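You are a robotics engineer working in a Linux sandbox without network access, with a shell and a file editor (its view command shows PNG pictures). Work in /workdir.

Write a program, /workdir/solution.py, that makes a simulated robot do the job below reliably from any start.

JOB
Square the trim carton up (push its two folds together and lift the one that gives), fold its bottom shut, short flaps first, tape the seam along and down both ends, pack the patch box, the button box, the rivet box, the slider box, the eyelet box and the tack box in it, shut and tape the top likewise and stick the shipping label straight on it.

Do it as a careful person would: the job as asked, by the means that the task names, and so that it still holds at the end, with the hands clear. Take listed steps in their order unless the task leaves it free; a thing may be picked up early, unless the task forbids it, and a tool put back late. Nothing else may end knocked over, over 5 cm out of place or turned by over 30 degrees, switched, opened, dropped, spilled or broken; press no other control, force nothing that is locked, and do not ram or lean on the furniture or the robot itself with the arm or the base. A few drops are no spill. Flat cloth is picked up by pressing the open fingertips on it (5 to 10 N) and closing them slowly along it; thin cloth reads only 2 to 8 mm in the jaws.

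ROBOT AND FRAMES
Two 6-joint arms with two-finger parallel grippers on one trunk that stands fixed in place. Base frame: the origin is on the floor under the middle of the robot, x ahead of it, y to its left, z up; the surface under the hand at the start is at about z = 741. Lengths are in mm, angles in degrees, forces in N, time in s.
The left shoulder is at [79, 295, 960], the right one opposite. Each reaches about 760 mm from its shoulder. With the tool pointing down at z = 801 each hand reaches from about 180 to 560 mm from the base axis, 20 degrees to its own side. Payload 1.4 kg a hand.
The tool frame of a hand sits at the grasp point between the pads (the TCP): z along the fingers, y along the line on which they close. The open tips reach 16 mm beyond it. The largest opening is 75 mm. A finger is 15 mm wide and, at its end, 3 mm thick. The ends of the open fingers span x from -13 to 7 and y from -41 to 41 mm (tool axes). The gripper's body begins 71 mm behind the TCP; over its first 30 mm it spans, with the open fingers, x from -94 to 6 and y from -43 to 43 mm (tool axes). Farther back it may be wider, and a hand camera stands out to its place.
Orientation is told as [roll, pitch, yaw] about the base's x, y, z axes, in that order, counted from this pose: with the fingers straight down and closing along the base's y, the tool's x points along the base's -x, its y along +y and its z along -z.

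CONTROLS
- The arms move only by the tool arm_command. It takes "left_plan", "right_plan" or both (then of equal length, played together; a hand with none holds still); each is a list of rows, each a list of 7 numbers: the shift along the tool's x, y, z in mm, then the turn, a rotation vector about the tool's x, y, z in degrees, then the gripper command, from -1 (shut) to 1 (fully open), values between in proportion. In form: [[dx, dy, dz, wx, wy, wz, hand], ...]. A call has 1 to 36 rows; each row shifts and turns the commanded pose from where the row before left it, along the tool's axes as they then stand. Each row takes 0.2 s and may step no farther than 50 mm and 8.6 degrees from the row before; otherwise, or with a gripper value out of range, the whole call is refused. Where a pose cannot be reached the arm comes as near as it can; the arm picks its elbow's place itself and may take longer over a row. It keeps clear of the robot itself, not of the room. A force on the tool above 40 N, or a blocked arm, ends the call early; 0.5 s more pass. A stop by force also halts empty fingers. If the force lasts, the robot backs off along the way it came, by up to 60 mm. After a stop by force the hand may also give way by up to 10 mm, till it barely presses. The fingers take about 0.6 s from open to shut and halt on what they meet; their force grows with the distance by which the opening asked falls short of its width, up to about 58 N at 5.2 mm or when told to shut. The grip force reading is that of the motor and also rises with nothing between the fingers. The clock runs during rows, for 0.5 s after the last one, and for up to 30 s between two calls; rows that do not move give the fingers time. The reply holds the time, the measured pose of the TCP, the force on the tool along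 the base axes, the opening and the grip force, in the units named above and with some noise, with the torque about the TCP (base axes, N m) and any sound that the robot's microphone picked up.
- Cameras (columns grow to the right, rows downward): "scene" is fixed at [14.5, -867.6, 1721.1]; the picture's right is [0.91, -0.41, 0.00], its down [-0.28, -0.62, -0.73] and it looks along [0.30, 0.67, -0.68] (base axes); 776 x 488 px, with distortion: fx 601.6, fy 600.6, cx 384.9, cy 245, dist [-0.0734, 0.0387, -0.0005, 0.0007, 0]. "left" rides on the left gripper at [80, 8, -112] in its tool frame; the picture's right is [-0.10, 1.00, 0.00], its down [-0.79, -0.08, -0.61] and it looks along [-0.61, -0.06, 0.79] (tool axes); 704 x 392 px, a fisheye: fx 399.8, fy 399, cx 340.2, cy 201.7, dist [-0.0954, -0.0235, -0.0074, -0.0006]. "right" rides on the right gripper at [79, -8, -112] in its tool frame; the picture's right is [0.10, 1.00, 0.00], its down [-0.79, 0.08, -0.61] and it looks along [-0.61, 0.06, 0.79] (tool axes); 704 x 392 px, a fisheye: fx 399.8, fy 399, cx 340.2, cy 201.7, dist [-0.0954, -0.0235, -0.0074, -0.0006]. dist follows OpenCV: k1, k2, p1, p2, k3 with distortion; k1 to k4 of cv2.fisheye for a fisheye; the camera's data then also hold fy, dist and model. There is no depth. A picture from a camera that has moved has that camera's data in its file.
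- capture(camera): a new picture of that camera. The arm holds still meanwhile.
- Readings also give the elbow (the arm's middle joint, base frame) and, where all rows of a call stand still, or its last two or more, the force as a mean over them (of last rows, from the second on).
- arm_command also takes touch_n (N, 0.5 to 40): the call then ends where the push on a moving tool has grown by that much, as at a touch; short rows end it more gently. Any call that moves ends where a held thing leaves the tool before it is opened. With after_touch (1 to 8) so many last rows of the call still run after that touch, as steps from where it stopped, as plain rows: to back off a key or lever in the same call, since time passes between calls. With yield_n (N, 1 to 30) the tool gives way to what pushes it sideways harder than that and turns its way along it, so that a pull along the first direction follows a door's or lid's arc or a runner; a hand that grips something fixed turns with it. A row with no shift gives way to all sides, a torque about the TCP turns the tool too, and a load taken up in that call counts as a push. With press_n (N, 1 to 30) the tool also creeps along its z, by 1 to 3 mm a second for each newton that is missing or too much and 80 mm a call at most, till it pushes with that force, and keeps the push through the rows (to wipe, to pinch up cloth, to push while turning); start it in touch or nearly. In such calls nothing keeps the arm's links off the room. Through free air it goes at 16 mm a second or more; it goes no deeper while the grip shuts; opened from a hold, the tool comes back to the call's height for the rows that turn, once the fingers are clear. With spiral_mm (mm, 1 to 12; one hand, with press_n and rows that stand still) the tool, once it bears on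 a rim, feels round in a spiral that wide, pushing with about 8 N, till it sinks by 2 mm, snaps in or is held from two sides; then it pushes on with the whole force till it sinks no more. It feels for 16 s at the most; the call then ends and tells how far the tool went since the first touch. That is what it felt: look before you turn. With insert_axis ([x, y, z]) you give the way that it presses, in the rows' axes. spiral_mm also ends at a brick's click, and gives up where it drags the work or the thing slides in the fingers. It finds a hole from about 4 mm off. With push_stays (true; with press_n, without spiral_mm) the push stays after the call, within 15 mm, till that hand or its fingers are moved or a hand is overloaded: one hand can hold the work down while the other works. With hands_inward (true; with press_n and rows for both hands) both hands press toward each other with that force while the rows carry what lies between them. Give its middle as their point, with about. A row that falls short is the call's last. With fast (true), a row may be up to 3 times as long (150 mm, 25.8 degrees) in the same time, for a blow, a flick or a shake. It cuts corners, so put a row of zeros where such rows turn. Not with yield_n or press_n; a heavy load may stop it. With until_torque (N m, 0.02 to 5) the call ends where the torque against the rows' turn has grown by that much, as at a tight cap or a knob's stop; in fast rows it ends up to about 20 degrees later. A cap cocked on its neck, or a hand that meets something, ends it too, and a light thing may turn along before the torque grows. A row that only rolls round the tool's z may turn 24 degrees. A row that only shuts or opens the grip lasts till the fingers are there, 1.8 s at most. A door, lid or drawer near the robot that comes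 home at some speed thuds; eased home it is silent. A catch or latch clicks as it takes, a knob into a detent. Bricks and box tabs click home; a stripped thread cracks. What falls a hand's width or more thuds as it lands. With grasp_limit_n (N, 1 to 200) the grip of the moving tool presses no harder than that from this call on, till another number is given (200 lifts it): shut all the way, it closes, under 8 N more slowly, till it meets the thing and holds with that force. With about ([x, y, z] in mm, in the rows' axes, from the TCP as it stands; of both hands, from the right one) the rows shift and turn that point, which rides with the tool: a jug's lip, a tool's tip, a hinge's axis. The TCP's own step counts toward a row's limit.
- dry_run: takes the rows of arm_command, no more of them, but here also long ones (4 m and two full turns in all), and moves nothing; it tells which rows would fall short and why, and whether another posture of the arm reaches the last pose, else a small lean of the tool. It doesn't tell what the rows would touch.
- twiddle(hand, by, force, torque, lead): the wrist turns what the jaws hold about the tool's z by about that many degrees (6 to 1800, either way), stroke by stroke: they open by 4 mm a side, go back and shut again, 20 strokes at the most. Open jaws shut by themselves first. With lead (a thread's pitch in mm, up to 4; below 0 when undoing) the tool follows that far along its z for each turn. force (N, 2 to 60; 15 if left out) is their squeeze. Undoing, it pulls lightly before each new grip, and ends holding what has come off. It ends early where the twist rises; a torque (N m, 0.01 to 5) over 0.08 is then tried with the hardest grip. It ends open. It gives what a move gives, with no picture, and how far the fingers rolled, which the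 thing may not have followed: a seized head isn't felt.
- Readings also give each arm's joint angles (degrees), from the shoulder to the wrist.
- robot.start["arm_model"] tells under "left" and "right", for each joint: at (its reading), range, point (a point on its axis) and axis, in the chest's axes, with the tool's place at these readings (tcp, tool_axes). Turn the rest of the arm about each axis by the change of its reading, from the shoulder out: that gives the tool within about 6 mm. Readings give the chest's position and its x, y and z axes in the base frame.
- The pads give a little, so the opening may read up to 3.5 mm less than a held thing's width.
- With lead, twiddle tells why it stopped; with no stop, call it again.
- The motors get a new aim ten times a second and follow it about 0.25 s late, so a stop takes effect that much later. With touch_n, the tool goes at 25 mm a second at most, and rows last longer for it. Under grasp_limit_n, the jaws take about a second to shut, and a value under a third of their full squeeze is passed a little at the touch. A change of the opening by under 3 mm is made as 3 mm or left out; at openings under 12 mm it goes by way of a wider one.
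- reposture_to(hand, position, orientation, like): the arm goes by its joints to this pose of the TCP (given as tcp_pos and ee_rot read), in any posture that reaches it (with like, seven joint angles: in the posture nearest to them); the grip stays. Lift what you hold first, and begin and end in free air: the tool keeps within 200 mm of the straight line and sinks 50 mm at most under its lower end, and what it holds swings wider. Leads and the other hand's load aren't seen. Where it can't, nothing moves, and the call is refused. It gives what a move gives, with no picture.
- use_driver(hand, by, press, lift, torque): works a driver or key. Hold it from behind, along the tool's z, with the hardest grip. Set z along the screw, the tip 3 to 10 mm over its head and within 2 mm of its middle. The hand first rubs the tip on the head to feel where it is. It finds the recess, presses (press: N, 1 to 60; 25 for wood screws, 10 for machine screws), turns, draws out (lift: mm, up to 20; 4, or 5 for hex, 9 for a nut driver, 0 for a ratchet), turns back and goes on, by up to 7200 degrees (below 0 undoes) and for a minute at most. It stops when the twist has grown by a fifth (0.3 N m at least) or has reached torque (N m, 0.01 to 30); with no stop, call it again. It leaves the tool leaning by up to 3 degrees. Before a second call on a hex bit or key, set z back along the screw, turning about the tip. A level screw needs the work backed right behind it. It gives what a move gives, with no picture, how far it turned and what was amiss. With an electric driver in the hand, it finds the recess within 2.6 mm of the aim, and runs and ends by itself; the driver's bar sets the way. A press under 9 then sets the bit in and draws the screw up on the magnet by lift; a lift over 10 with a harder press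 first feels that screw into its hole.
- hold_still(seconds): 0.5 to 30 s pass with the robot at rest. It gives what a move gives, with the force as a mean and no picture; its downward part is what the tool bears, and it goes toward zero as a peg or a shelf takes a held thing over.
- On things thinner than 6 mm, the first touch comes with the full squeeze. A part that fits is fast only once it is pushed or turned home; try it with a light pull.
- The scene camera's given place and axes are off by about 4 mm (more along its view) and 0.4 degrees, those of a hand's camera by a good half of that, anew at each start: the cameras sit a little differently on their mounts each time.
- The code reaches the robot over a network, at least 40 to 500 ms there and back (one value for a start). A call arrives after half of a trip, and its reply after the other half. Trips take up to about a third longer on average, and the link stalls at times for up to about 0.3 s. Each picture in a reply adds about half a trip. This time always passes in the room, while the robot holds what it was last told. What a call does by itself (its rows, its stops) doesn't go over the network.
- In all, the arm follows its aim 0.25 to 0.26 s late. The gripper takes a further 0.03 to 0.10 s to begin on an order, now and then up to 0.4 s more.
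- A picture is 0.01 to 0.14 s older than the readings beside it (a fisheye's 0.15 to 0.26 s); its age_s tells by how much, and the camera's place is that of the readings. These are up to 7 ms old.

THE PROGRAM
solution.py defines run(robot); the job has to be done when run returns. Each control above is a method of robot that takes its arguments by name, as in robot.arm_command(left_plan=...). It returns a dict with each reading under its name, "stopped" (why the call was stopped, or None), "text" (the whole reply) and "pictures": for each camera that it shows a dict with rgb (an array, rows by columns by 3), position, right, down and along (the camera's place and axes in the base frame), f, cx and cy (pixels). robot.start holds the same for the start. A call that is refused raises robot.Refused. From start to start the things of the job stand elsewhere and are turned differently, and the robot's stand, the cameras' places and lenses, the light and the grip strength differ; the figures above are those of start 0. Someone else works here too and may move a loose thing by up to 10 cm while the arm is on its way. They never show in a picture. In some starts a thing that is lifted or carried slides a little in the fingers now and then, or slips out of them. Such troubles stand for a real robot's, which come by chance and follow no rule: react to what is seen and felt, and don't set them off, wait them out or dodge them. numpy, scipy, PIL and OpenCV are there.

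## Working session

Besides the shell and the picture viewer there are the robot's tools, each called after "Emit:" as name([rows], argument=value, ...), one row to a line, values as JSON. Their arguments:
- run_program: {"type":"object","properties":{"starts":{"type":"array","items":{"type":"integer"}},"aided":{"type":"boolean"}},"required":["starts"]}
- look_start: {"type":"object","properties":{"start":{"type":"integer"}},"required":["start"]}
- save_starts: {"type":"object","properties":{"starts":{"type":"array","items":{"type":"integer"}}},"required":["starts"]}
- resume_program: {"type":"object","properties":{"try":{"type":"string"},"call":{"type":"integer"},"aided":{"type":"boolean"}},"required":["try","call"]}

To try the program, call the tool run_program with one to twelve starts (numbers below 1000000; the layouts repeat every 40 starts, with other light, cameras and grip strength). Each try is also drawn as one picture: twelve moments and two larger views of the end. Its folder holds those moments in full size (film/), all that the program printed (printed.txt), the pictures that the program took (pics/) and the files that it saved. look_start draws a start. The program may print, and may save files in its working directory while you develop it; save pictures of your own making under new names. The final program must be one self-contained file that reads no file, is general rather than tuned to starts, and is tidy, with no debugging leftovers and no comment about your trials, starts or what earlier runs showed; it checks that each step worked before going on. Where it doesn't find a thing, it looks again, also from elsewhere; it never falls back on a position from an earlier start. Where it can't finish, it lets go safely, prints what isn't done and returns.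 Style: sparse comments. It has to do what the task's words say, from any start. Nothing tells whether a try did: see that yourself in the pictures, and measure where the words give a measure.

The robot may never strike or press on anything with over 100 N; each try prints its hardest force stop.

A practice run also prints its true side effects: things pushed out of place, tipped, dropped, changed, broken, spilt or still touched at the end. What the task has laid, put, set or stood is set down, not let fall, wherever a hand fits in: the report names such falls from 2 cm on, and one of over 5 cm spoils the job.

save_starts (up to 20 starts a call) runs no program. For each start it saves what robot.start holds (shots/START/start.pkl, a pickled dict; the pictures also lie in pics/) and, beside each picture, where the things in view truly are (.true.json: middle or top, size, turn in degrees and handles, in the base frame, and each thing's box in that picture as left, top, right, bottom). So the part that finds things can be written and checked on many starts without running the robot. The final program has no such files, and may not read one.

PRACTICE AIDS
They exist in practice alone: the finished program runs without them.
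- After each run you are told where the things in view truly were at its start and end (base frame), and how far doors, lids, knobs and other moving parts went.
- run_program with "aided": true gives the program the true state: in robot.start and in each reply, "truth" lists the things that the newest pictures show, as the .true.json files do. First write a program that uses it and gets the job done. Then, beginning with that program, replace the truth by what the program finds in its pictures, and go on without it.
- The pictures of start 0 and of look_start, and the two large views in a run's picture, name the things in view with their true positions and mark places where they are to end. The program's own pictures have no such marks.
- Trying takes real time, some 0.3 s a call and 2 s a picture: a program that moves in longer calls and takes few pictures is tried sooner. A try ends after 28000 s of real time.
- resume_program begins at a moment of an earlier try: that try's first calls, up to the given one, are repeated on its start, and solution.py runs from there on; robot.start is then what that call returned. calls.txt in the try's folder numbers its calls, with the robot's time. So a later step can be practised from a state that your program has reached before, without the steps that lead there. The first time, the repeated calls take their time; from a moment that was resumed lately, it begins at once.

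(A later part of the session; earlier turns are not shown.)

```bash
cd /workdir; ls; wc -l src/*.py devlib.py mk.py t?.py; cat src/a_math.py src/b_arms.py
```

```text
allmock.sh
base.py
bot0.py
c1.py
c2.py
c3.py
c4.py
c5.py
c6.py
c7.py
c8.py
c9.py
crop.py
dev.py
dev2.py
devlib.py
geo.py
h1.py
h2.py
k10.py
k11.py
k12.py
k13.py
k14.py
k15.py
k16.py
k17.py
k18.py
k19.py
k20.py
k21.py
k22.py
k23.py
k24.py
k25.py
k26.py
k27.py
k28.py
k29.py
k9.py
last.sh
lastpic.sh
lg.sh
mk.py
mont.py
old
pics
r1.py
report.sh
runs
shots
solution.py
src
start0
t1.py
t2.py
t3.py
tmp
vw.py
  205 src/a_math.py
  310 src/b_arms.py
   93 src/b_shapes.py
   69 src/c_calib.py
  145 src/e_grips.py
  286 src/f_job.py
  106 src/g_tape.py
  162 src/h_boxes.py
    9 src/z_run.py
  193 devlib.py
   92 mk.py
    2 t1.py
    6 t2.py
   24 t3.py
 1702 total
import itertools
import math
from contextlib import contextmanager

import cv2
import numpy as np
from scipy.optimize import least_squares
from scipy.spatial.distance import cdist
from scipy.spatial.transform import Rotation as Rot

R_DOWN = np.diag([-1.0, 1.0, -1.0])
EX, EY, EZ = np.eye(3)
SIDES = ("left", "right")
OTHER = {"left": "right", "right": "left"}
SIGN = {"left": 1, "right": -1}
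TABLE = 741.0
OPEN, SHUT = 1.0, -1.0


class Failed(Exception):
    pass


class Lost(Failed):
    """A thing is not where it was thought to be."""


def cos(deg):
    return math.cos(math.radians(deg))


def sin(deg):
    return math.sin(math.radians(deg))


def norm(v):
    return float(np.linalg.norm(v))


def V(*a):
    return np.array(a, float)


def unit(v):
    v = np.asarray(v, float)
    return v / np.linalg.norm(v)


def turn(axis, deg):
    return Rot.from_rotvec(unit(axis) * math.radians(deg)).as_matrix()


def rz(deg):
    return turn(EZ, deg)


def rpy(r, p, y):
    return Rot.from_euler("xyz", [r, p, y], degrees=True).as_matrix() @ R_DOWN


def to_rpy(R):
    return Rot.from_matrix(R @ R_DOWN.T).as_euler("xyz", degrees=True)


def rotvec(R):
    return np.degrees(Rot.from_matrix(R).as_rotvec())


def from_rotvec(w):
    return Rot.from_rotvec(np.radians(w)).as_matrix()


def axes(z, x):
    """Tool orientation with fingers along z and the camera side toward x."""
    z = unit(z)
    x = unit(np.asarray(x, float) - z * np.dot(x, z))
    return np.column_stack([x, np.cross(z, x), z])


def wrap(a, period=360.0):
    return (a + period / 2) % period - period / 2


class Kin:
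    """Forward and inverse kinematics of one arm, base frame."""
    J = [0, 1, 3, 4, 5, 6]

    def __init__(self, model, chest):
        self.at = np.array(model["at"])[self.J]
        self.lim = np.array(model["range"])[self.J]
        self.pt = np.array(model["point"])[self.J] + chest
        self.ax = np.array([unit(model["axis"][j]) for j in self.J])
        self.tcp = np.array(model["tcp"]) + chest
        self.R0 = Rot.from_matrix(np.array(model["tool_axes"]).T).as_matrix()
        self.K = [np.array([[0, -a[2], a[1]], [a[2], 0, -a[0]], [-a[1], a[0], 0]]) for a in self.ax]
        self.base = np.zeros(3)
        self.sign = np.sign(self.pt[0, 1])

    def chain(self, q):
        R, t = np.eye(3), self.base
        pts, axs = [], []
        for i in range(6):
            pts.append(R @ self.pt[i] + t)
            axs.append(R @ self.ax[i])
            a = math.radians(q[i] - self.at[i])
            Ri = np.eye(3) + math.sin(a) * self.K[i] + (1 - math.cos(a)) * self.K[i] @ self.K[i]
            t = t + R @ (self.pt[i] - Ri @ self.pt[i])
            R = R @ Ri
        return R @ self.tcp + t, R @ self.R0, np.array(pts), np.array(axs)

    def jac(self, q):
        p, R, pts, axs = self.chain(q)
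        return p, R, np.vstack([np.cross(axs, p - pts).T, axs.T])

    def rough(self, p, R):
        """The elbow-up joint angles in closed form, whatever the joints' limits; None if the pose is too far."""
        x, y, z = p + R @ V(-43.7, 0, -166.5) - self.base - V(*self.pt[0, :2], self.pt[1, 2])
        forward, sideways = V(x, y, 0) / math.hypot(x, y), V(-y, x, 0) / math.hypot(x, y)
        pitch = math.atan2(R[:, 2] @ forward, R[2, 2]) % (2 * math.pi)
        x, z = math.hypot(x, y) - 20 - 73.9 * math.sin(pitch), z - 73.9 * math.cos(pitch)
        bend = (x * x + z * z - 264.05 ** 2 - 252.2 ** 2) / (2 * 264.05 * 252.2)
        if abs(bend) > 0.999:
            return None
        bend = math.acos(bend)
        shoulder = math.atan2(x, z) - math.atan2(252.2 * math.sin(bend), 264.05 + 252.2 * math.cos(bend))
        axis = EZ * math.sin(pitch) - forward * math.cos(pitch)
        q = np.degrees([-self.sign * math.atan2(forward[1], forward[0]), shoulder, bend, pitch - shoulder - bend,
                        math.acos(np.clip(-self.sign * R[:, 2] @ sideways, -1, 1)), self.sign * math.atan2(-R[:, 1] @ axis, -R[:, 0] @ axis)])
        return wrap(q + V(0, 0, 13.74, -13.74, 0, 0))

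    def ik(self, p, R, q, n=40):
        q = np.array(q, float)
        W = V(1, 1, 1, 200, 200, 200)
        for _ in range(n):
            pc, Rc, J = self.jac(q)
            e = np.r_[p - pc, Rot.from_matrix(R @ Rc.T).as_rotvec()] * W
            if np.abs(e).max() < 0.05:
                break
            J = J * W[:, None]
            dq = np.degrees(np.linalg.solve(J.T @ J + 50 * np.eye(6), J.T @ e))
            q = np.clip(q + dq * min(1, 25 / np.abs(dq).max()), self.lim[:, 0], self.lim[:, 1])
        return q, float(np.linalg.norm(e))

    def sag(self, q):
        """How far the links and gears give under their own weight, in degrees a joint."""
        p, R, pts, axs = self.chain(q)
        masses = ((1.3, (pts[1] + pts[2]) / 2), (1.0, (pts[2] + pts[3]) / 2), (0.45, (pts[3] + pts[4]) / 2), (0.35, pts[5]),
                  (0.7, p + R @ V(-35, 0, -90)))
        torque = np.zeros(6)
        for j, (mass, at) in enumerate(masses, 2):
            arm = at - pts[:j]
            torque[:j] += (axs[:j, 1] * arm[:, 0] - axs[:j, 0] * arm[:, 1]) * mass * 0.00981
        return V(0, 0.07, 0, 0.34, 0.55, 0) * torque + V(0, -0.08, 0.13, 0.13, 0.1, 0) * np.tanh(torque / 0.05)

    def margin(self, q):
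        return float(np.minimum(q - self.lim[:, 0], self.lim[:, 1] - q).min())


class Cam:
    """One picture with its camera model; R's columns are right, down, along."""

    def __init__(self, pic):
        self.rgb = np.asarray(pic["rgb"])
        self.p = np.array(pic["position"], float)
        self.R = Rot.from_matrix(np.column_stack([pic["right"], pic["down"], pic["along"]])).as_matrix()
        self.f = V(pic["f"], pic.get("fy", pic["f"]))
        self.c = V(pic["cx"], pic["cy"])
        self.k = np.array(pic["dist"], float)
        self.fish = pic["model"] == "fisheye"
        self.h, self.w = self.rgb.shape[:2]

    def local(self, X):
        k = self.k
        if self.fish:
            r = np.hypot(X[..., 0], X[..., 1]) + 1e-9
            t = np.arctan2(r, X[..., 2])
            t2 = np.minimum(t, 1.25) ** 2
            d = t * (1 + t2 * (k[0] + t2 * (k[1] + t2 * (k[2] + t2 * k[3]))))
            return X[..., :2] * (d / r)[..., None] * self.f + self.c
        z = np.maximum(X[..., 2], 1.0)
        x, y = X[..., 0] / z, X[..., 1] / z
        r2 = np.minimum(x * x + y * y, 1.5)
        s = 1 + r2 * (k[0] + r2 * (k[1] + r2 * k[4]))
        u = x * s + 2 * k[2] * x * y + k[3] * (r2 + 2 * x * x)
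        v = y * s + k[2] * (r2 + 2 * y * y) + 2 * k[3] * x * y
        return np.stack([u, v], -1) * self.f + self.c

    def project(self, P):
        return self.local((np.asarray(P, float) - self.p) @ self.R)

    def rays(self, uv):
        uv = np.asarray(uv, float)
        K = np.array([[self.f[0], 0, self.c[0]], [0, self.f[1], self.c[1]], [0, 0, 1]])
        fn = cv2.fisheye.undistortPoints if self.fish else cv2.undistortPoints
        xy = fn(uv.reshape(-1, 1, 2), K, self.k).reshape(uv.shape)
        d = np.concatenate([xy, np.ones(xy.shape[:-1] + (1,))], -1) @ self.R.T
        return d / np.linalg.norm(d, axis=-1, keepdims=True)

    def hit(self, uv, z):
        d = self.rays(uv)
        return self.p + d * ((z - self.p[2]) / d[..., 2])[..., None]

    def sample(self, P, img=None):
        uv = self.project(P).astype(np.float32)
        return cv2.remap(self.rgb if img is None else img, uv[..., 0], uv[..., 1], cv2.INTER_LINEAR)


# ---------------------------------------------------------------- arms

STIFFNESS = V(80, 80, 80, 10, 10, 10) * 1000
FRICTION = V(0.6, 1.0, 1.0, 0.25, 0.15, 0.15) * 1000
SLACK = V(0.25, 0.62, 0.2, 0.2, 0.25, 0.25)
PLAY = V(-0.45, -0.05, -0.03, -0.06, -0.03, -0.14)
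PARK = V(-60, 10, 85, 60, 90, 0)
TIP = V(-3, 0, 16)


def block(centre, half, R=np.eye(3)):
    return np.asarray(centre, float), R, np.asarray(half, float)


def back(pose, by, *grip):
    return (pose[0] - pose[1][:, 2] * by, pose[1], *grip)


def raised(pose, by):
    return (pose[0] + EZ * by, *pose[1:])


def opening(width):
    return min(OPEN, width / 37.5 - 1)


def hand_spheres(width):
    """Rows of x, y, z and radius that cover the hand, in its tool frame."""
    S = []
    for z in (13, -3, -20, -38, -57):
        thick = 1.5 + (16 - z) * 0.155
        for x in np.linspace(6 - thick * 1.3, -10 - (16 - z) * 0.93, 2 + (16 - z) // 22):
            S += [(x, s * (width / 2 + thick), z, thick) for s in (1, -1)]
    S += [(x, y, -86, 16) for x in np.linspace(-80, -8, 4) for y in (-29, 0, 29)]
    S += [(-44, 0, z, 42) for z in (-130, -165)]
    S += [(25, 0, -110, 12), (50, 0, -115, 12), (87, 0, -121, 34)]
    return np.array(S, float)


class Arms:
    """Moves the arms in true coordinates; a pose is (position, rotation[, grip])."""

    def __init__(self, robot):
        self.robot = robot
        self.last = robot.start
        chest = np.array(robot.start["chest position"])
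        self.nominal, self.kin = ({s: Kin(robot.start["arm_model"][s], chest) for s in SIDES} for _ in range(2))
        self.sent = {s: self.reading(s) for s in SIDES}
        self.grip = {s: opening(self.width(s)) for s in SIDES}
        self.slack = {s: np.zeros(6) for s in SIDES}
        self.load = {s: np.zeros((0, 4)) for s in SIDES}
        self.weight = {s: (0.0, np.zeros(3)) for s in SIDES}
        self.room = {"table": [block((700, 0, TABLE - 100), (560, 1500, 100))],
                     "fixed": [block((42, 0, 765), (123, 430, 100)), block((960, 0, 1000), (100, 900, 300)), block((-48, 0, 1200), (45, 45, 400))]}
        self.correct({s: np.zeros(15) for s in SIDES})

    @contextmanager
    def supposing(self, grip, *without):
        """For planning: the fingers stand at grip, and some things don't count as obstacles."""
        room, grips = self.room, self.grip
        self.room, self.grip = {name: group for name, group in room.items() if name not in without}, dict.fromkeys(SIDES, grip)
        try:
            yield
        finally:
            self.room, self.grip = room, grips

    def correct(self, errors):
        self.error = errors
        for s, e in errors.items():
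            self.kin[s].base, self.kin[s].lim = e[6:9], self.nominal[s].lim + e[:6, None] + V(2, -2)
        self.cmd = {s: self.kin[s].chain(self.aim(s))[:2] for s in SIDES}

    def reading(self, s):
        return np.array(self.last[s + "_tcp_pos"], float), rpy(*self.last[s + "_ee_rot"])

    def width(self, s):
        return self.last[s + "_grip_width"]

    def motors(self, s, pose):
        return self.nominal[s].ik(*pose, np.array(self.last[s + "_joint angles"])[Kin.J])[0]

    def droop(self, s, q):
        """How far the motors give under what the hand carries."""
        weight, point = self.weight[s]
        return np.degrees(-weight * self.lever(s, q, point)[2] / STIFFNESS) if weight else 0.0

    def true(self, s, motors):
        q = motors + self.error[s][:6]
        return q + self.kin[s].sag(q)

    def aim(self, s):
        q = self.true(s, self.motors(s, self.sent[s]))
        return q + self.droop(s, q)

    def q(self, s):
        motors = self.motors(s, self.reading(s))
        return self.true(s, motors) + PLAY * (self.motors(s, self.sent[s]) - motors)

    def pose(self, s):
        return self.kin[s].chain(self.q(s))[:2]

    def point(self, s, point):
        p, R = self.pose(s)
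        return p + R @ point

    def solve(self, s, p, R):
        """Joint angles for a pose, or None."""
        q = self.kin[s].rough(p, R)
        if q is None or self.kin[s].margin(q) < -0.5:
            return None
        q, miss = self.kin[s].ik(p, R, q)
        return q if miss < 0.5 else None

    def ease(self, s, poses, floor=-99):
        """The least room, in the joints and around the arm, along a row of poses; gives up at floor."""
        qs = [self.kin[s].rough(*pose[:2]) for pose in poses]
        least = min(-99 if q is None else min(self.kin[s].margin(q), q[2] - 22) for q in qs)
        for q in qs:
            if least > floor:
                least = min(least, 2 * self.clearance({OTHER[s]: PARK, s: q}, [s]))
        return least

    def easiest(self, s, options, enough=99):
        """Of (choice, poses) pairs, the room and the choice of the first with enough room, else of the one with most."""
        best = -99, None
        for choice, poses in options:
            room = self.ease(s, poses, best[0]) if best[0] < enough else -99
            if room > best[0]:
                best = room, choice
        return best

    def lever(self, s, q, point):
        _, R, J = self.kin[s].jac(q)
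        return J[:3] + np.cross(J[3:].T, R @ point).T

    def force(self, s, point):
        """The force that the hand exerts at a point of the tool, from how far the joints lag."""
        q = self.true(s, self.motors(s, self.reading(s)))
        torque = STIFFNESS * np.radians(self.aim(s) - q)
        return np.linalg.lstsq(self.lever(s, q, point).T / FRICTION[:, None], torque / FRICTION, rcond=None)[0]

    def bend(self, s, pose, force, point):
        """The command that brings the soft arm to a pose while it exerts a force there."""
        q = self.solve(s, pose[0], pose[1])
        if q is None:
            raise Failed("a pose is out of reach")
        kin = self.kin[s]
        q = np.clip(q + np.degrees(self.lever(s, q, point).T @ force / STIFFNESS), kin.lim[:, 0] + 1, kin.lim[:, 1] - 1)
        return (*kin.chain(q)[:2], *pose[2:])

    def play(self, paths, **options):
        """Sends one row for each pose; returns why it was stopped, if it was."""
        orders = {s: [] for s in paths}
        for s, path in paths.items():
            q = self.aim(s)
            for p, R, _ in path:
                before, (q, miss) = q, self.kin[s].ik(p, R, q)
                if miss > 1.5:
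                    raise Failed("a pose is out of reach")
                self.slack[s] = np.clip(self.slack[s] + q - before, -SLACK, SLACK)
                orders[s].append(self.nominal[s].chain(q - self.error[s][:6] - self.kin[s].sag(q) - self.droop(s, q))[:2])
        for first in range(0, max(map(len, paths.values())), 36):
            plans = {s + "_plan": [] for s in paths}
            for s, path in paths.items():
                for (p, R), (*pose, grip) in zip(orders[s][first:first + 36], path[first:first + 36]):
                    p0, R0 = self.sent[s]
                    row = np.r_[R0.T @ (p - p0), rotvec(R0.T @ R)]
                    row *= min(1, 49.5 / (norm(row[:3]) + 1e-9), 8.5 / (norm(row[3:]) + 1e-9)) * (norm(row) > 0.2)
                    plans[s + "_plan"].append([*row.tolist(), float(np.clip(grip, SHUT, OPEN))])
                    self.sent[s] = p0 + R0 @ row[:3], R0 @ from_rotvec(row[3:])
                    self.cmd[s], self.grip[s] = tuple(pose), grip
            self.last = self.robot.arm_command(**plans, **options)
            stopped = self.last["stopped"] or ("held back" if "would meet" in self.last["text"] else None)
            if stopped:
                self.sent.update({s: self.reading(s) for s in paths})
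                self.correct(self.error)
                if "left the tool" in stopped:
                    raise Lost("a held thing slipped out of the fingers")
                return stopped
        return None

    def go(self, step=30, rows=1, **options):
        """Straight lines through the poses given under left and right, in step with each other."""
        ways = {s: options.pop(s) for s in SIDES if s in options}
        ways = {s: w if isinstance(w, list) else [w] for s, w in ways.items()}
        at = {s: (*self.cmd[s], self.grip[s]) for s in ways}
        paths = {s: [] for s in ways}
        for k in range(max(map(len, ways.values()))):
            to = {s: (*w[min(k, len(w) - 1)], at[s][2])[:3] for s, w in ways.items()}
            spin = {s: rotvec(at[s][1].T @ to[s][1]) for s in ways}
            n = max([rows] + [math.ceil(max(norm(to[s][0] - at[s][0]) / step, norm(spin[s]) / min(8, step / 2))) for s in ways])
            for s in ways:
                paths[s] += [(at[s][0] + (to[s][0] - at[s][0]) * i / n, at[s][1] @ from_rotvec(spin[s] * i / n), to[s][2])
                             for i in range(1, n + 1)]
            at = to
        return self.play(paths, **options)

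    def reach(self, s, pose, tries=1, step=15, tolerance=1.5):
        """Goes straight to a pose, making up for each joint's lag and friction; returns by how much it was missed."""
        goal = self.solve(s, pose[0], pose[1])
        if goal is None:
            raise Failed("a pose is out of reach")
        for _ in range(tries):
            way = goal - self.q(s)
            lead = (SLACK * np.clip(way / 0.3, -1, 1) - self.slack[s]) * (way * self.slack[s] < 0.5 * SLACK * np.abs(way)) * (np.abs(way) > 0.12)
            order = goal + np.clip(self.aim(s) - self.q(s) + 0.8 * lead, -3, 3)
            self.go(step=step, rows=2, **{s: (*self.kin[s].chain(order)[:2], *pose[2:])})
            miss = self.pose(s)[0] - pose[0]
            if norm(miss) < tolerance:
                break
        return miss

    def jaws(self, s, grip, **options):
        self.go(rows=3, **{s: (*self.cmd[s], grip)}, **options)
        return self.width(s)

    def spheres(self, s, q):
        p, R, joints, axs = self.kin[s].chain(q)
        hand = np.vstack([hand_spheres(37.5 * (self.grip[s] + 1)), self.load[s]])
        links = np.vstack([joints[4] + axs[4] * 22, (joints[3] + joints[4]) / 2, np.linspace(joints[3], joints[2], 7),
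                           np.linspace(joints[2], joints[1], 5)[1:], [joints[0] + EZ * z for z in (-10, -70)]])
        return np.vstack([hand[:, :3] @ R.T + p, links]), np.r_[hand[:, 3], np.full(len(links), 38)]

    def clearance(self, qs, moving):
        boxes = [b for group in self.room.values() for b in group]
        centre, turned, half = (np.array(a) for a in zip(*boxes))
        body = {s: self.spheres(s, q) for s, q in qs.items()}
        (P, r), (Q, t) = body["left"], body["right"]
        least = (cdist(P, Q) - r[:, None] - t).min() - 20
        for s in moving:
            P, r = body[s]
            outside = np.abs(np.einsum("bpi,bij->bpj", P[:-2] - centre[:, None], turned)) - half[:, None]
            least = min(least, (np.linalg.norm(np.maximum(outside, 0), axis=2) - r[:-2]).min(),
                        (cdist(P[:-13], P[-6:]) - r[:-13, None] - r[-6:]).min())
        return least

    def route(self, goals, margin, tries):
        """A smooth curve in joint space that keeps clear of the room and the other arm."""
        now = {s: self.aim(s) for s in SIDES}
        ends = [self.clearance(now, goals), self.clearance({**now, **goals}, goals)]
        if ends[1] < 0:
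            return None
        rng = np.random.default_rng(0)
        for attempt in range(tries):
            spread = V(22, 14, 22, 35, 35, 30) * min(1.5, attempt / 30)
            knots = {s: np.array([now[s], *np.clip([now[s] + (q - now[s]) * f + rng.normal(size=6) * spread for f in (1 / 3, 2 / 3)],
                                                  self.kin[s].lim[:, 0] + 4, self.kin[s].lim[:, 1] - 4), q]) for s, q in goals.items()}

            def curve(t, knots=knots):
                return {s: V((1 - t) ** 3, 3 * t * (1 - t) ** 2, 3 * t * t * (1 - t), t ** 3) @ k for s, k in knots.items()}

            if all(self.clearance({**now, **curve(t)}, goals) >= min(margin, ends[0] - 3 + 100 * t, ends[1] - 3 + 100 * (1 - t))
                   for t in (np.arange(1, 37) * 17 % 37) / 37):
                return curve
        return None

    def travel(self, speed=1.0, margin=28, grip=None, still=0, **targets):
        """Moves through free air to poses or joint angles; a new grip is taken on the way."""
        goals = {s: t if isinstance(t, np.ndarray) else self.solve(s, t[0], t[1]) for s, t in targets.items()}
        if any(q is None for q in goals.values()):
            raise Failed("a pose is out of reach")
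        grips = {s: self.grip[s] if grip is None else grip[s] if isinstance(grip, dict) else grip for s in goals}
        self.grip.update({s: max(self.grip[s], g) for s, g in grips.items()})
        curve = self.route(goals, margin, 150 if len(goals) > 1 else 500)
        if curve is None and len(goals) > 1:
            for s, q in goals.items():
                self.travel(speed, margin, grips[s], still, **{s: q})
            return
        curve = curve or self.route(goals, margin / 2, 500)
        if curve is None:
            raise Failed("no free way for the arm")
        fine = np.linspace(0, 1, 41)
        poses = [[self.kin[s].chain(q)[:2] for s, q in curve(t).items()] for t in fine]
        length = np.cumsum([0] + [1e-6 + max(max(norm(b[0] - a[0]) / 44, norm(rotvec(a[1].T @ b[1])) / 7.5) for a, b in zip(*pair))
                                  for pair in zip(poses, poses[1:])])
        pace = np.ones(math.ceil(length[-1] / speed) + 1)
        pace[[0, -1]] = 0.5
        times = np.r_[np.interp(np.cumsum(pace) / pace.sum() * length[-1], length, fine), np.ones(still)]
        if self.play({s: [(*self.kin[s].chain(curve(t)[s])[:2], grips[s]) for t in times] for s in goals}):
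            raise Failed("an arm was stopped on its way")
        # The summed-up rows drift from the robot's own aim; free air shows by how much.
        for s in goals:
            if not self.weight[s][0]:
                summed = self.motors(s, self.sent[s])
                self.sent[s] = self.nominal[s].chain(summed + 0.2 * (self.motors(s, self.reading(s)) + self.slack[s] - summed))[:2]
        self.correct(self.error)

    def picture(self, camera):
        reply = self.robot.capture(camera=camera)
        self.last = {**self.last, **reply}
        cam = Cam(reply["pictures"][camera])
        if camera in SIDES:
            p, R = self.reading(camera)
            cam.side, cam.joints = camera, self.q(camera) - self.error[camera][:6]
            cam.mount = R.T @ (cam.p - p), R.T @ cam.R
            cam.p, cam.R = camera_pose(self.nominal[camera], cam, self.error[camera])
        cam.robot = np.vstack([np.column_stack(self.spheres(s, self.q(s))) for s in SIDES if s != camera])
        return cam

    def gaze(self, s, eye, at, spin=0):
        """Joint angles that put a hand camera at eye, with the point at above the fingertips in its picture."""
        R = turn(at - eye, spin) @ axes(at - eye, EZ * (at - eye)[2]) @ turn(EY, 22)
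        return self.solve(s, eye - R @ V(80, 8 * SIGN[s], -112), R)


def camera_pose(kin, cam, error):
    p, R = kin.chain(cam.joints + error[:6])[:2]
    return p + error[6:9] + R @ (cam.mount[0] + error[9:12]), R @ from_rotvec(error[12:]) @ cam.mount[1]
```

```bash
cd /workdir; cat src/b_shapes.py src/c_calib.py src/e_grips.py
```

```text
# ---------------------------------------------------------------- the things' shapes

LONG, SHORT, FLAP, BOARD = 121.5, 86.5, 84.0, 1.75
HINGE = (50.5, 47.0, 50.5, 47.0)
BOXES = {"patch box": V(68, 50, 36), "button box": V(65, 45, 34), "rivet box": V(60, 42, 30),
         "slider box": V(60, 42, 30), "eyelet box": V(55, 40, 28), "tack box": V(55, 40, 28)}
LABEL, FEEDER_TOP = V(76, 44), 815.0
GUN_HEIGHT, ROLLER = 769.0, V(173, -36, 0)


def upright(yaw):
    """A carton's axes with the worked end on top; at yaw 0 the seam runs along y."""
    return rz(yaw) @ np.column_stack([EY, -EX, EZ])


def lying(yaw):
    """A carton's axes with the worked end toward the robot."""
    return rz(yaw) @ np.column_stack([EY, -EZ, -EX])


def heading(v):
    return math.degrees(math.atan2(v[1], v[0]))


class Carton:
    """R's columns run along the seam, across it and toward the end being worked on.

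    Walls 0 to 3 face -R[:, 1], R[:, 0], R[:, 1] and -R[:, 0]; flaps 0 to 3 are theirs at that end, 4 to 7 at the other.
    """

    def __init__(self, centre, R, shear=90.0, flaps=(0,) * 8):
        self.centre, self.R, self.shear, self.flaps = np.array(centre, float), R, shear, np.array(flaps, float)
        self.seam, self.across, self.end = R.T
        self.yaw = heading(rz(-90) @ self.seam)

    def panels(self):
        """Centre, axes and half sizes of the four walls and eight flaps."""
        slant = self.seam * cos(self.shear) + self.across * sin(self.shear)
        walls, flaps = [], [None] * 8
        for i, (out, run, half) in enumerate(((-SHORT * slant, self.seam, LONG), (LONG * self.seam, slant, SHORT),
                                              (SHORT * slant, -self.seam, LONG), (-LONG * self.seam, -slant, SHORT))):
            inward = np.cross(self.end, run)
            walls.append(block(self.centre + out, (half, HINGE[i], BOARD), np.column_stack([run, self.end, inward])))
            for k, way in ((i, self.end), (i + 4, -self.end)):
                up = way * cos(self.flaps[k]) + inward * sin(self.flaps[k])
                flaps[k] = block(self.centre + out + way * HINGE[i] + up * FLAP / 2, (half - 3, FLAP / 2, BOARD),
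                                 np.column_stack([run, up, np.cross(run, up)]))
        return walls + flaps

    def rested(self, place, R, lift=0.0):
        """The same carton, set on the table elsewhere."""
        moved = Carton(V(*place[:2], 0), R, self.shear, self.flaps)
        moved.centre[2] = TABLE + 1 + lift - min(c[2] - np.abs(T[2]) @ half for c, T, half in moved.panels())
        return moved

    def other_end(self):
        return Carton(self.centre, self.R @ np.diag([1, -1, -1]), 180 - self.shear, self.flaps[[6, 5, 4, 7, 2, 1, 0, 3]])

    def hinge(self, i):
        """The middle of a flap's crease on the standing carton, and the way out of its wall."""
        centre, R, _ = self.panels()[i]
        return centre + EZ * HINGE[i], -R[:, 2]

    def top(self):
        return self.centre + EZ * (HINGE[0] + BOARD)


def box_at(name, x, y, yaw):
    return block((x, y, TABLE + BOXES[name][2] / 2), BOXES[name] / 2, rz(yaw))


def gun_blocks(origin, R):
    """The gun's origin lies 65 mm ahead of the middle of its handle; R's columns run ahead, toward the roll and up."""
    return [block(origin + R @ V(*at), half, R) for at, half in
            (((-62, 0, 0), (63, 12, 16)), ((61, 28, 0), (56, 56, 29)), ((140, -15, 0), (43, 32, 29)))]


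def feeder_block(label):
    """The label's R has its first column along its short side, pointing off the feeder."""
    centre, R = label
    return block(V(*centre[:2], TABLE + 37) - R[:, 0] * 46, (70, 57, 38), R)


def footprint(blocks):
    """The corners of level blocks, halfway up."""
    return np.array([centre + R @ (half * V(i, j, 0)) for centre, R, half in blocks for i in (1, -1) for j in (1, -1)])


def distance(points, blocks):
    return min((np.linalg.norm(np.maximum(np.abs((np.asarray(points) - centre) @ R) - half, 0), axis=1).min()
                for centre, R, half in blocks), default=999)


# ---------------------------------------------------------------- self-calibration

# For each arm: joint zeros, shift of its base, shift and turn of its camera; and how far each may be off.
SPREAD = V(0.4, 0.5, 0.5, 4, 2.5, 4, 2, 2, 2, 2.4, 2.4, 2.4, 0.25, 0.25, 0.25)


def soften(r):
    """Residuals whose squares grow only slowly for outliers."""
    return np.sign(r) * np.sqrt(np.log1p(r * r))


def finger_mask(cam):
    """True where a hand camera sees past its own fingers, open or shut."""
    mask = np.hypot(*(np.mgrid[:cam.h, :cam.w][::-1] - cam.c[:, None, None])) < 0.86 * cam.f[0]
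    mask = mask.astype(np.uint8)
    outline = [(90, 392), (90, 300), (225, 135), (275, 135), (275, 310), (415, 310), (415, 125), (470, 125), (615, 295), (615, 392)]
    return cv2.fillPoly(mask, [np.array(outline)], 0)


def keypoints(cam):
    grey = cv2.cvtColor(cam.rgb, cv2.COLOR_RGB2GRAY)
    points, words = cv2.SIFT_create(contrastThreshold=0.025).detectAndCompute(grey, finger_mask(cam))
    if len(points) < 2:
        return np.zeros((2, 3)), np.zeros((2, 128))
    return cam.rays([k.pt for k in points]) @ cam.R, np.sqrt(words / words.sum(1, keepdims=True))


def ray_misses(places, turns, pairs):
    """By how many pixels the two rays of each matched point miss each other."""
    i, j = pairs[:, 0].astype(int), pairs[:, 1].astype(int)
    a, b = np.einsum("nij,nj->ni", turns[i], pairs[:, 2:5]), np.einsum("nij,nj->ni", turns[j], pairs[:, 5:8])
    base = places[j] - places[i]
    return 400 * (np.cross(a, b) * base).sum(1) / np.sqrt((np.cross(a, base) ** 2 + np.cross(b, base) ** 2).sum(1) + 1e-9)


def fit_errors(kin, views):
    """The arms' hidden errors, from hand pictures of the same still scene."""
    found = [keypoints(view) for view in views]
    pairs = []
    for i, (rays_i, words_i) in enumerate(found):
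        for j, (rays_j, words_j) in enumerate(found[:i]):
            apart = np.sqrt(np.maximum(2 - 2 * words_i @ words_j.T, 0))
            best, two = apart.argmin(1), np.partition(apart, 1, axis=1)
            good = np.flatnonzero((two[:, 0] < 0.72 * two[:, 1]) & (apart.argmin(0)[best] == np.arange(len(best))))
            if len(good) >= 6:
                pairs += [(i, j, *rays_i[k], *rays_j[best[k]]) for k in good[::1 + len(good) // 60]]
    if len(pairs) < 300:
        raise Failed("the hand cameras show too little to calibrate the arms")
    pairs = np.array(pairs)
    home = {s: kin[s].ik(V(400, 300 * SIGN[s], 800), R_DOWN, V(0, 40, 110, 30, 90, 0))[0] for s in SIDES}

    def errors(x):
        out = {s: e * SPREAD for s, e in zip(SIDES, x.reshape(2, -1))}
        for s, e in out.items():
            e[6:9] += kin[s].chain(home[s])[0] - kin[s].chain(home[s] + e[:6] + kin[s].sag(home[s]))[0]
        return out

    def misses(x):
        error = errors(x)
        places, turns = zip(*[camera_pose(kin[view.side], view, error[view.side]) for view in views])
        return ray_misses(np.array(places), np.array(turns), pairs)

    x = np.zeros(2 * len(SPREAD))
    for scale in (16, 5, 2, 0.8):
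        x = least_squares(lambda x, scale=scale: np.r_[soften(misses(x) / scale) * 0.4, x], x, max_nfev=10).x
    note("calibration: %d pairs, median miss %.2f px" % (len(pairs), np.median(np.abs(misses(x)))))
    return errors(x)


# ---------------------------------------------------------------- how the hands meet the things

PAD = V(-3, 0, 8)
NO_LOAD = np.zeros((0, 4))


def box_grip(box, axis, flip, lean=0, twist=0, off=0):
    """The jaws close along the box's length (axis 0) or width (axis 1)."""
    centre, R, half = box
    side = np.cross(R[:, 2], turn(R[:, 2], twist) @ R[:, axis] * flip)
    H = axes(-R[:, 2] * cos(lean) - side * sin(lean), side)
    return centre + R[:, 2] * (half[2] - 9) + side * off - H @ PAD, H


def approach(pose, by=85, lift=50):
    return [pose, back(pose, by), raised(pose, lift)]


def holding(held, centre, R):
    """The hand's pose that brings a thing, given in the hand's frame, to a place."""
    H = R @ held[1].T
    return centre - H @ held[0], H


def in_hand(hand, centre, R):
    return hand[1].T @ (centre - hand[0]), hand[1].T @ R


def gun_grip(gun, flip):
    """Flip 1 has the camera over the handle's end; flip -1, the grip for taping, has it over the roll."""
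    origin, G = gun
    tilt = 25 if flip > 0 else 20
    fingers, closing = V(sin(tilt), 0, -cos(tilt)), EY * flip
    return origin + G @ V(-35, 0, -6), G @ np.column_stack([np.cross(closing, fingers), closing, fingers])


def gun_spheres(held):
    S = np.array([(x, 0, 0, 15) for x in range(-125, 0, 24)] + [(169, -24, z, 12) for z in (-17, 0, 17)]
                 + [(61 + 30 * cos(t), 32 + 30 * sin(t), z, 22) for t in range(0, 360, 60) for z in (-9, 9)]
                 + [(125, -10, z, 14) for z in (-16, 16)], float)
    return np.column_stack([S[:, :3] @ held[1].T + held[0], S[:, 3]])


def label_grip(label, side, pitch):
    """One finger over the label's free edge and one under it."""
    centre, R = label
    ahead = turn(R[:, 2], side) @ -R[:, 0]
    H = axes(ahead * cos(pitch) - R[:, 2] * sin(pitch), np.cross(ahead, R[:, 2]))
    return centre + R @ V(9, 0.3 * side, 0) - H @ TIP, H


def nip(carton):
    """A grip on the long flap that stands up on the robot's left."""
    return carton.hinge(2)[0] + carton.seam * 40 + EZ * 62, axes(-EZ * cos(40) - carton.seam * sin(40), carton.seam)


def fingertip_on_flap(carton, i, angle, radius, lean, gap, tilt, off=0):
    """The pose, and the point of the inner fingertip, that lie on flap i folded in by angle."""
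    crease, out = carton.hinge(i)
    near = np.cross(EZ, out) * -np.sign(np.cross(EZ, out)[0])
    fingers, inward = -out * sin(lean) - EZ * cos(lean), -out * cos(lean) + EZ * sin(lean)
    R = axes(fingers * cos(tilt) - near * sin(tilt), near * cos(tilt) + fingers * sin(tilt))
    tip = V(7, (gap / 2 + 1) * np.sign(R[:, 1] @ inward), 16)
    at = crease + (EZ * cos(angle) - out * sin(angle)) * radius + (out * cos(angle) + EZ * sin(angle)) * (BOARD + off)
    return (at - R @ tip, R, opening(abs(gap))), tip


def fingertips_astride(carton, along, gap, up=0, aside=0):
    """The pose, and the point between the fingertips, with one finger on either side of the seam."""
    R = axes(-EZ * cos(35) - carton.seam * sin(35), carton.seam)
    tip = V(7, 0, 16)
    return (carton.top() + carton.seam * along + EZ * up - carton.across * aside - R @ tip, R, opening(gap)), tip


class Squaring:
    """Fingertip poses about the lying carton, measured from the crease that stays on the table."""
    FLANK, PUSHER, PRESSER = V(-3, 6.5, -2), V(-3, -37.5, 16), V(-3, 38.5, 16)
    # Angle of the rising wall, and roll and pitch of the finger that leads it.
    ARC = ((20, 18, 0), (32, 14, 0), (45, 7, 0), (60, 0, -5), (75, -8, -10), (90, -16, -17), (102, -24, -23), (112, -28, -28))

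    def __init__(self, carton):
        self.right, self.far = -carton.seam, -carton.end
        self.pivot = V(*carton.centre[:2], TABLE + 1) + self.right * (LONG - SHORT * cos(carton.shear))

    def butt(self, tip):
        """Takes the carton to lie against the left fingertip."""
        self.pivot = self.pivot + self.right * ((tip - self.pivot) @ self.right + 2 * LONG + 4)

    def finger(self, u, h, roll, pitch=0, point=TIP, grip=SHUT):
        R = turn(self.far, roll) @ axes(-EZ, -self.far) @ turn(EY, pitch)
        return (self.pivot + self.right * u + EZ * h - R @ point, R, grip), point

    def left_fold(self, off=0, h=1):
        return self.finger(-2 * LONG - 4 - off, h, -52)

    def right_fold(self, off, h=1):
        return self.finger(2 * SHORT + off, h, np.interp(h, (5, 30), (36, 22)))

    def arc(self, angle, roll, pitch, off=0):
        return self.finger((2 * SHORT + 2) * cos(angle) + off, (2 * SHORT + 2) * sin(angle) + 2, roll, pitch, self.FLANK)

    def astride(self, angle, point=PUSHER, off=0, up=0):
        """The open right hand over the risen fold: one finger behind its wall, the other on top."""
        u = 171 * cos(angle) + 3 * sin(angle) - 26 * min(0.4, cos(angle) / sin(angle))
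        return self.finger(u + off, 170 * sin(angle) - 18 + up, 22, 0, self.PUSHER, OPEN)[0], point

    def on_top(self, s, near, pitch, h=8):
        (p, *rest), point = self.finger(-190 if s == "left" else 90, h, -20 * SIGN[s], pitch)
        return (p - self.far * near, *rest), point

    def key_poses(self, s):
        if s == "left":
            return [pose for pose, _ in (self.left_fold(14), self.left_fold(14, 45), self.left_fold(120, 70))]
        return [pose for pose, _ in (self.right_fold(20), self.right_fold(20, 45), *(self.arc(*row) for row in self.ARC[1::2]),
                                     *map(self.astride, (60, 90, 135)))]


class Clamp:
    """The carton held between the shut fingertips of both hands, by its end walls (axis 0) or long walls (axis 1)."""
    LEAN = 38

    def __init__(self, carton, axis, place, R):
        self.start, self.axis = carton, axis
        spin = rotvec(R @ carton.R.T)
        self.way = [carton.rested(carton.centre[:2] * (1 - f) + V(*place) * f, from_rotvec(spin * f) @ carton.R, 17)
                    for f in np.linspace(0, 1, 10)] + [carton.rested(place, R, -8)]
        centres, _, halves = zip(*carton.panels())
        self.hub = carton.R.T @ (np.average(centres, 0, [h[0] * h[1] for h in halves]) - carton.centre) + 12 * R[2]

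    def hand(self, s, carton, camera, pitch, off=0):
        """The pose, the way out of the wall and the touching point."""
        out = self.start.R[:, self.axis] * np.sign(self.start.R[1, self.axis]) * SIGN[s]
        along = unit(np.cross(out * SIGN[s], EZ)) * sin(pitch) - EZ * cos(pitch)
        out, along = (carton.R @ self.start.R.T @ v for v in (out, along))
        H = axes(along * cos(self.LEAN) - out * sin(self.LEAN), np.cross(along, out) * SIGN[s] * camera)
        tip = TIP + EY * 3 * np.sign(-H[:, 1] @ out)
        at = carton.centre + carton.R @ self.hub + out * ((LONG, SHORT)[self.axis] + BOARD + off)
        return (at - H @ tip, H, SHUT), out, tip

    def options(self, s):
        stages = [(self.start, 35), (self.start, 0), *((c, 0) for c in self.way[1::2] + self.way[-1:]), (self.way[-1], 35)]
        for how in ((camera, pitch) for camera in (-1, 1) for pitch in range(80, -51, -5)):
            yield how, [self.hand(s, carton, *how, off)[0] for carton, off in stages]
```

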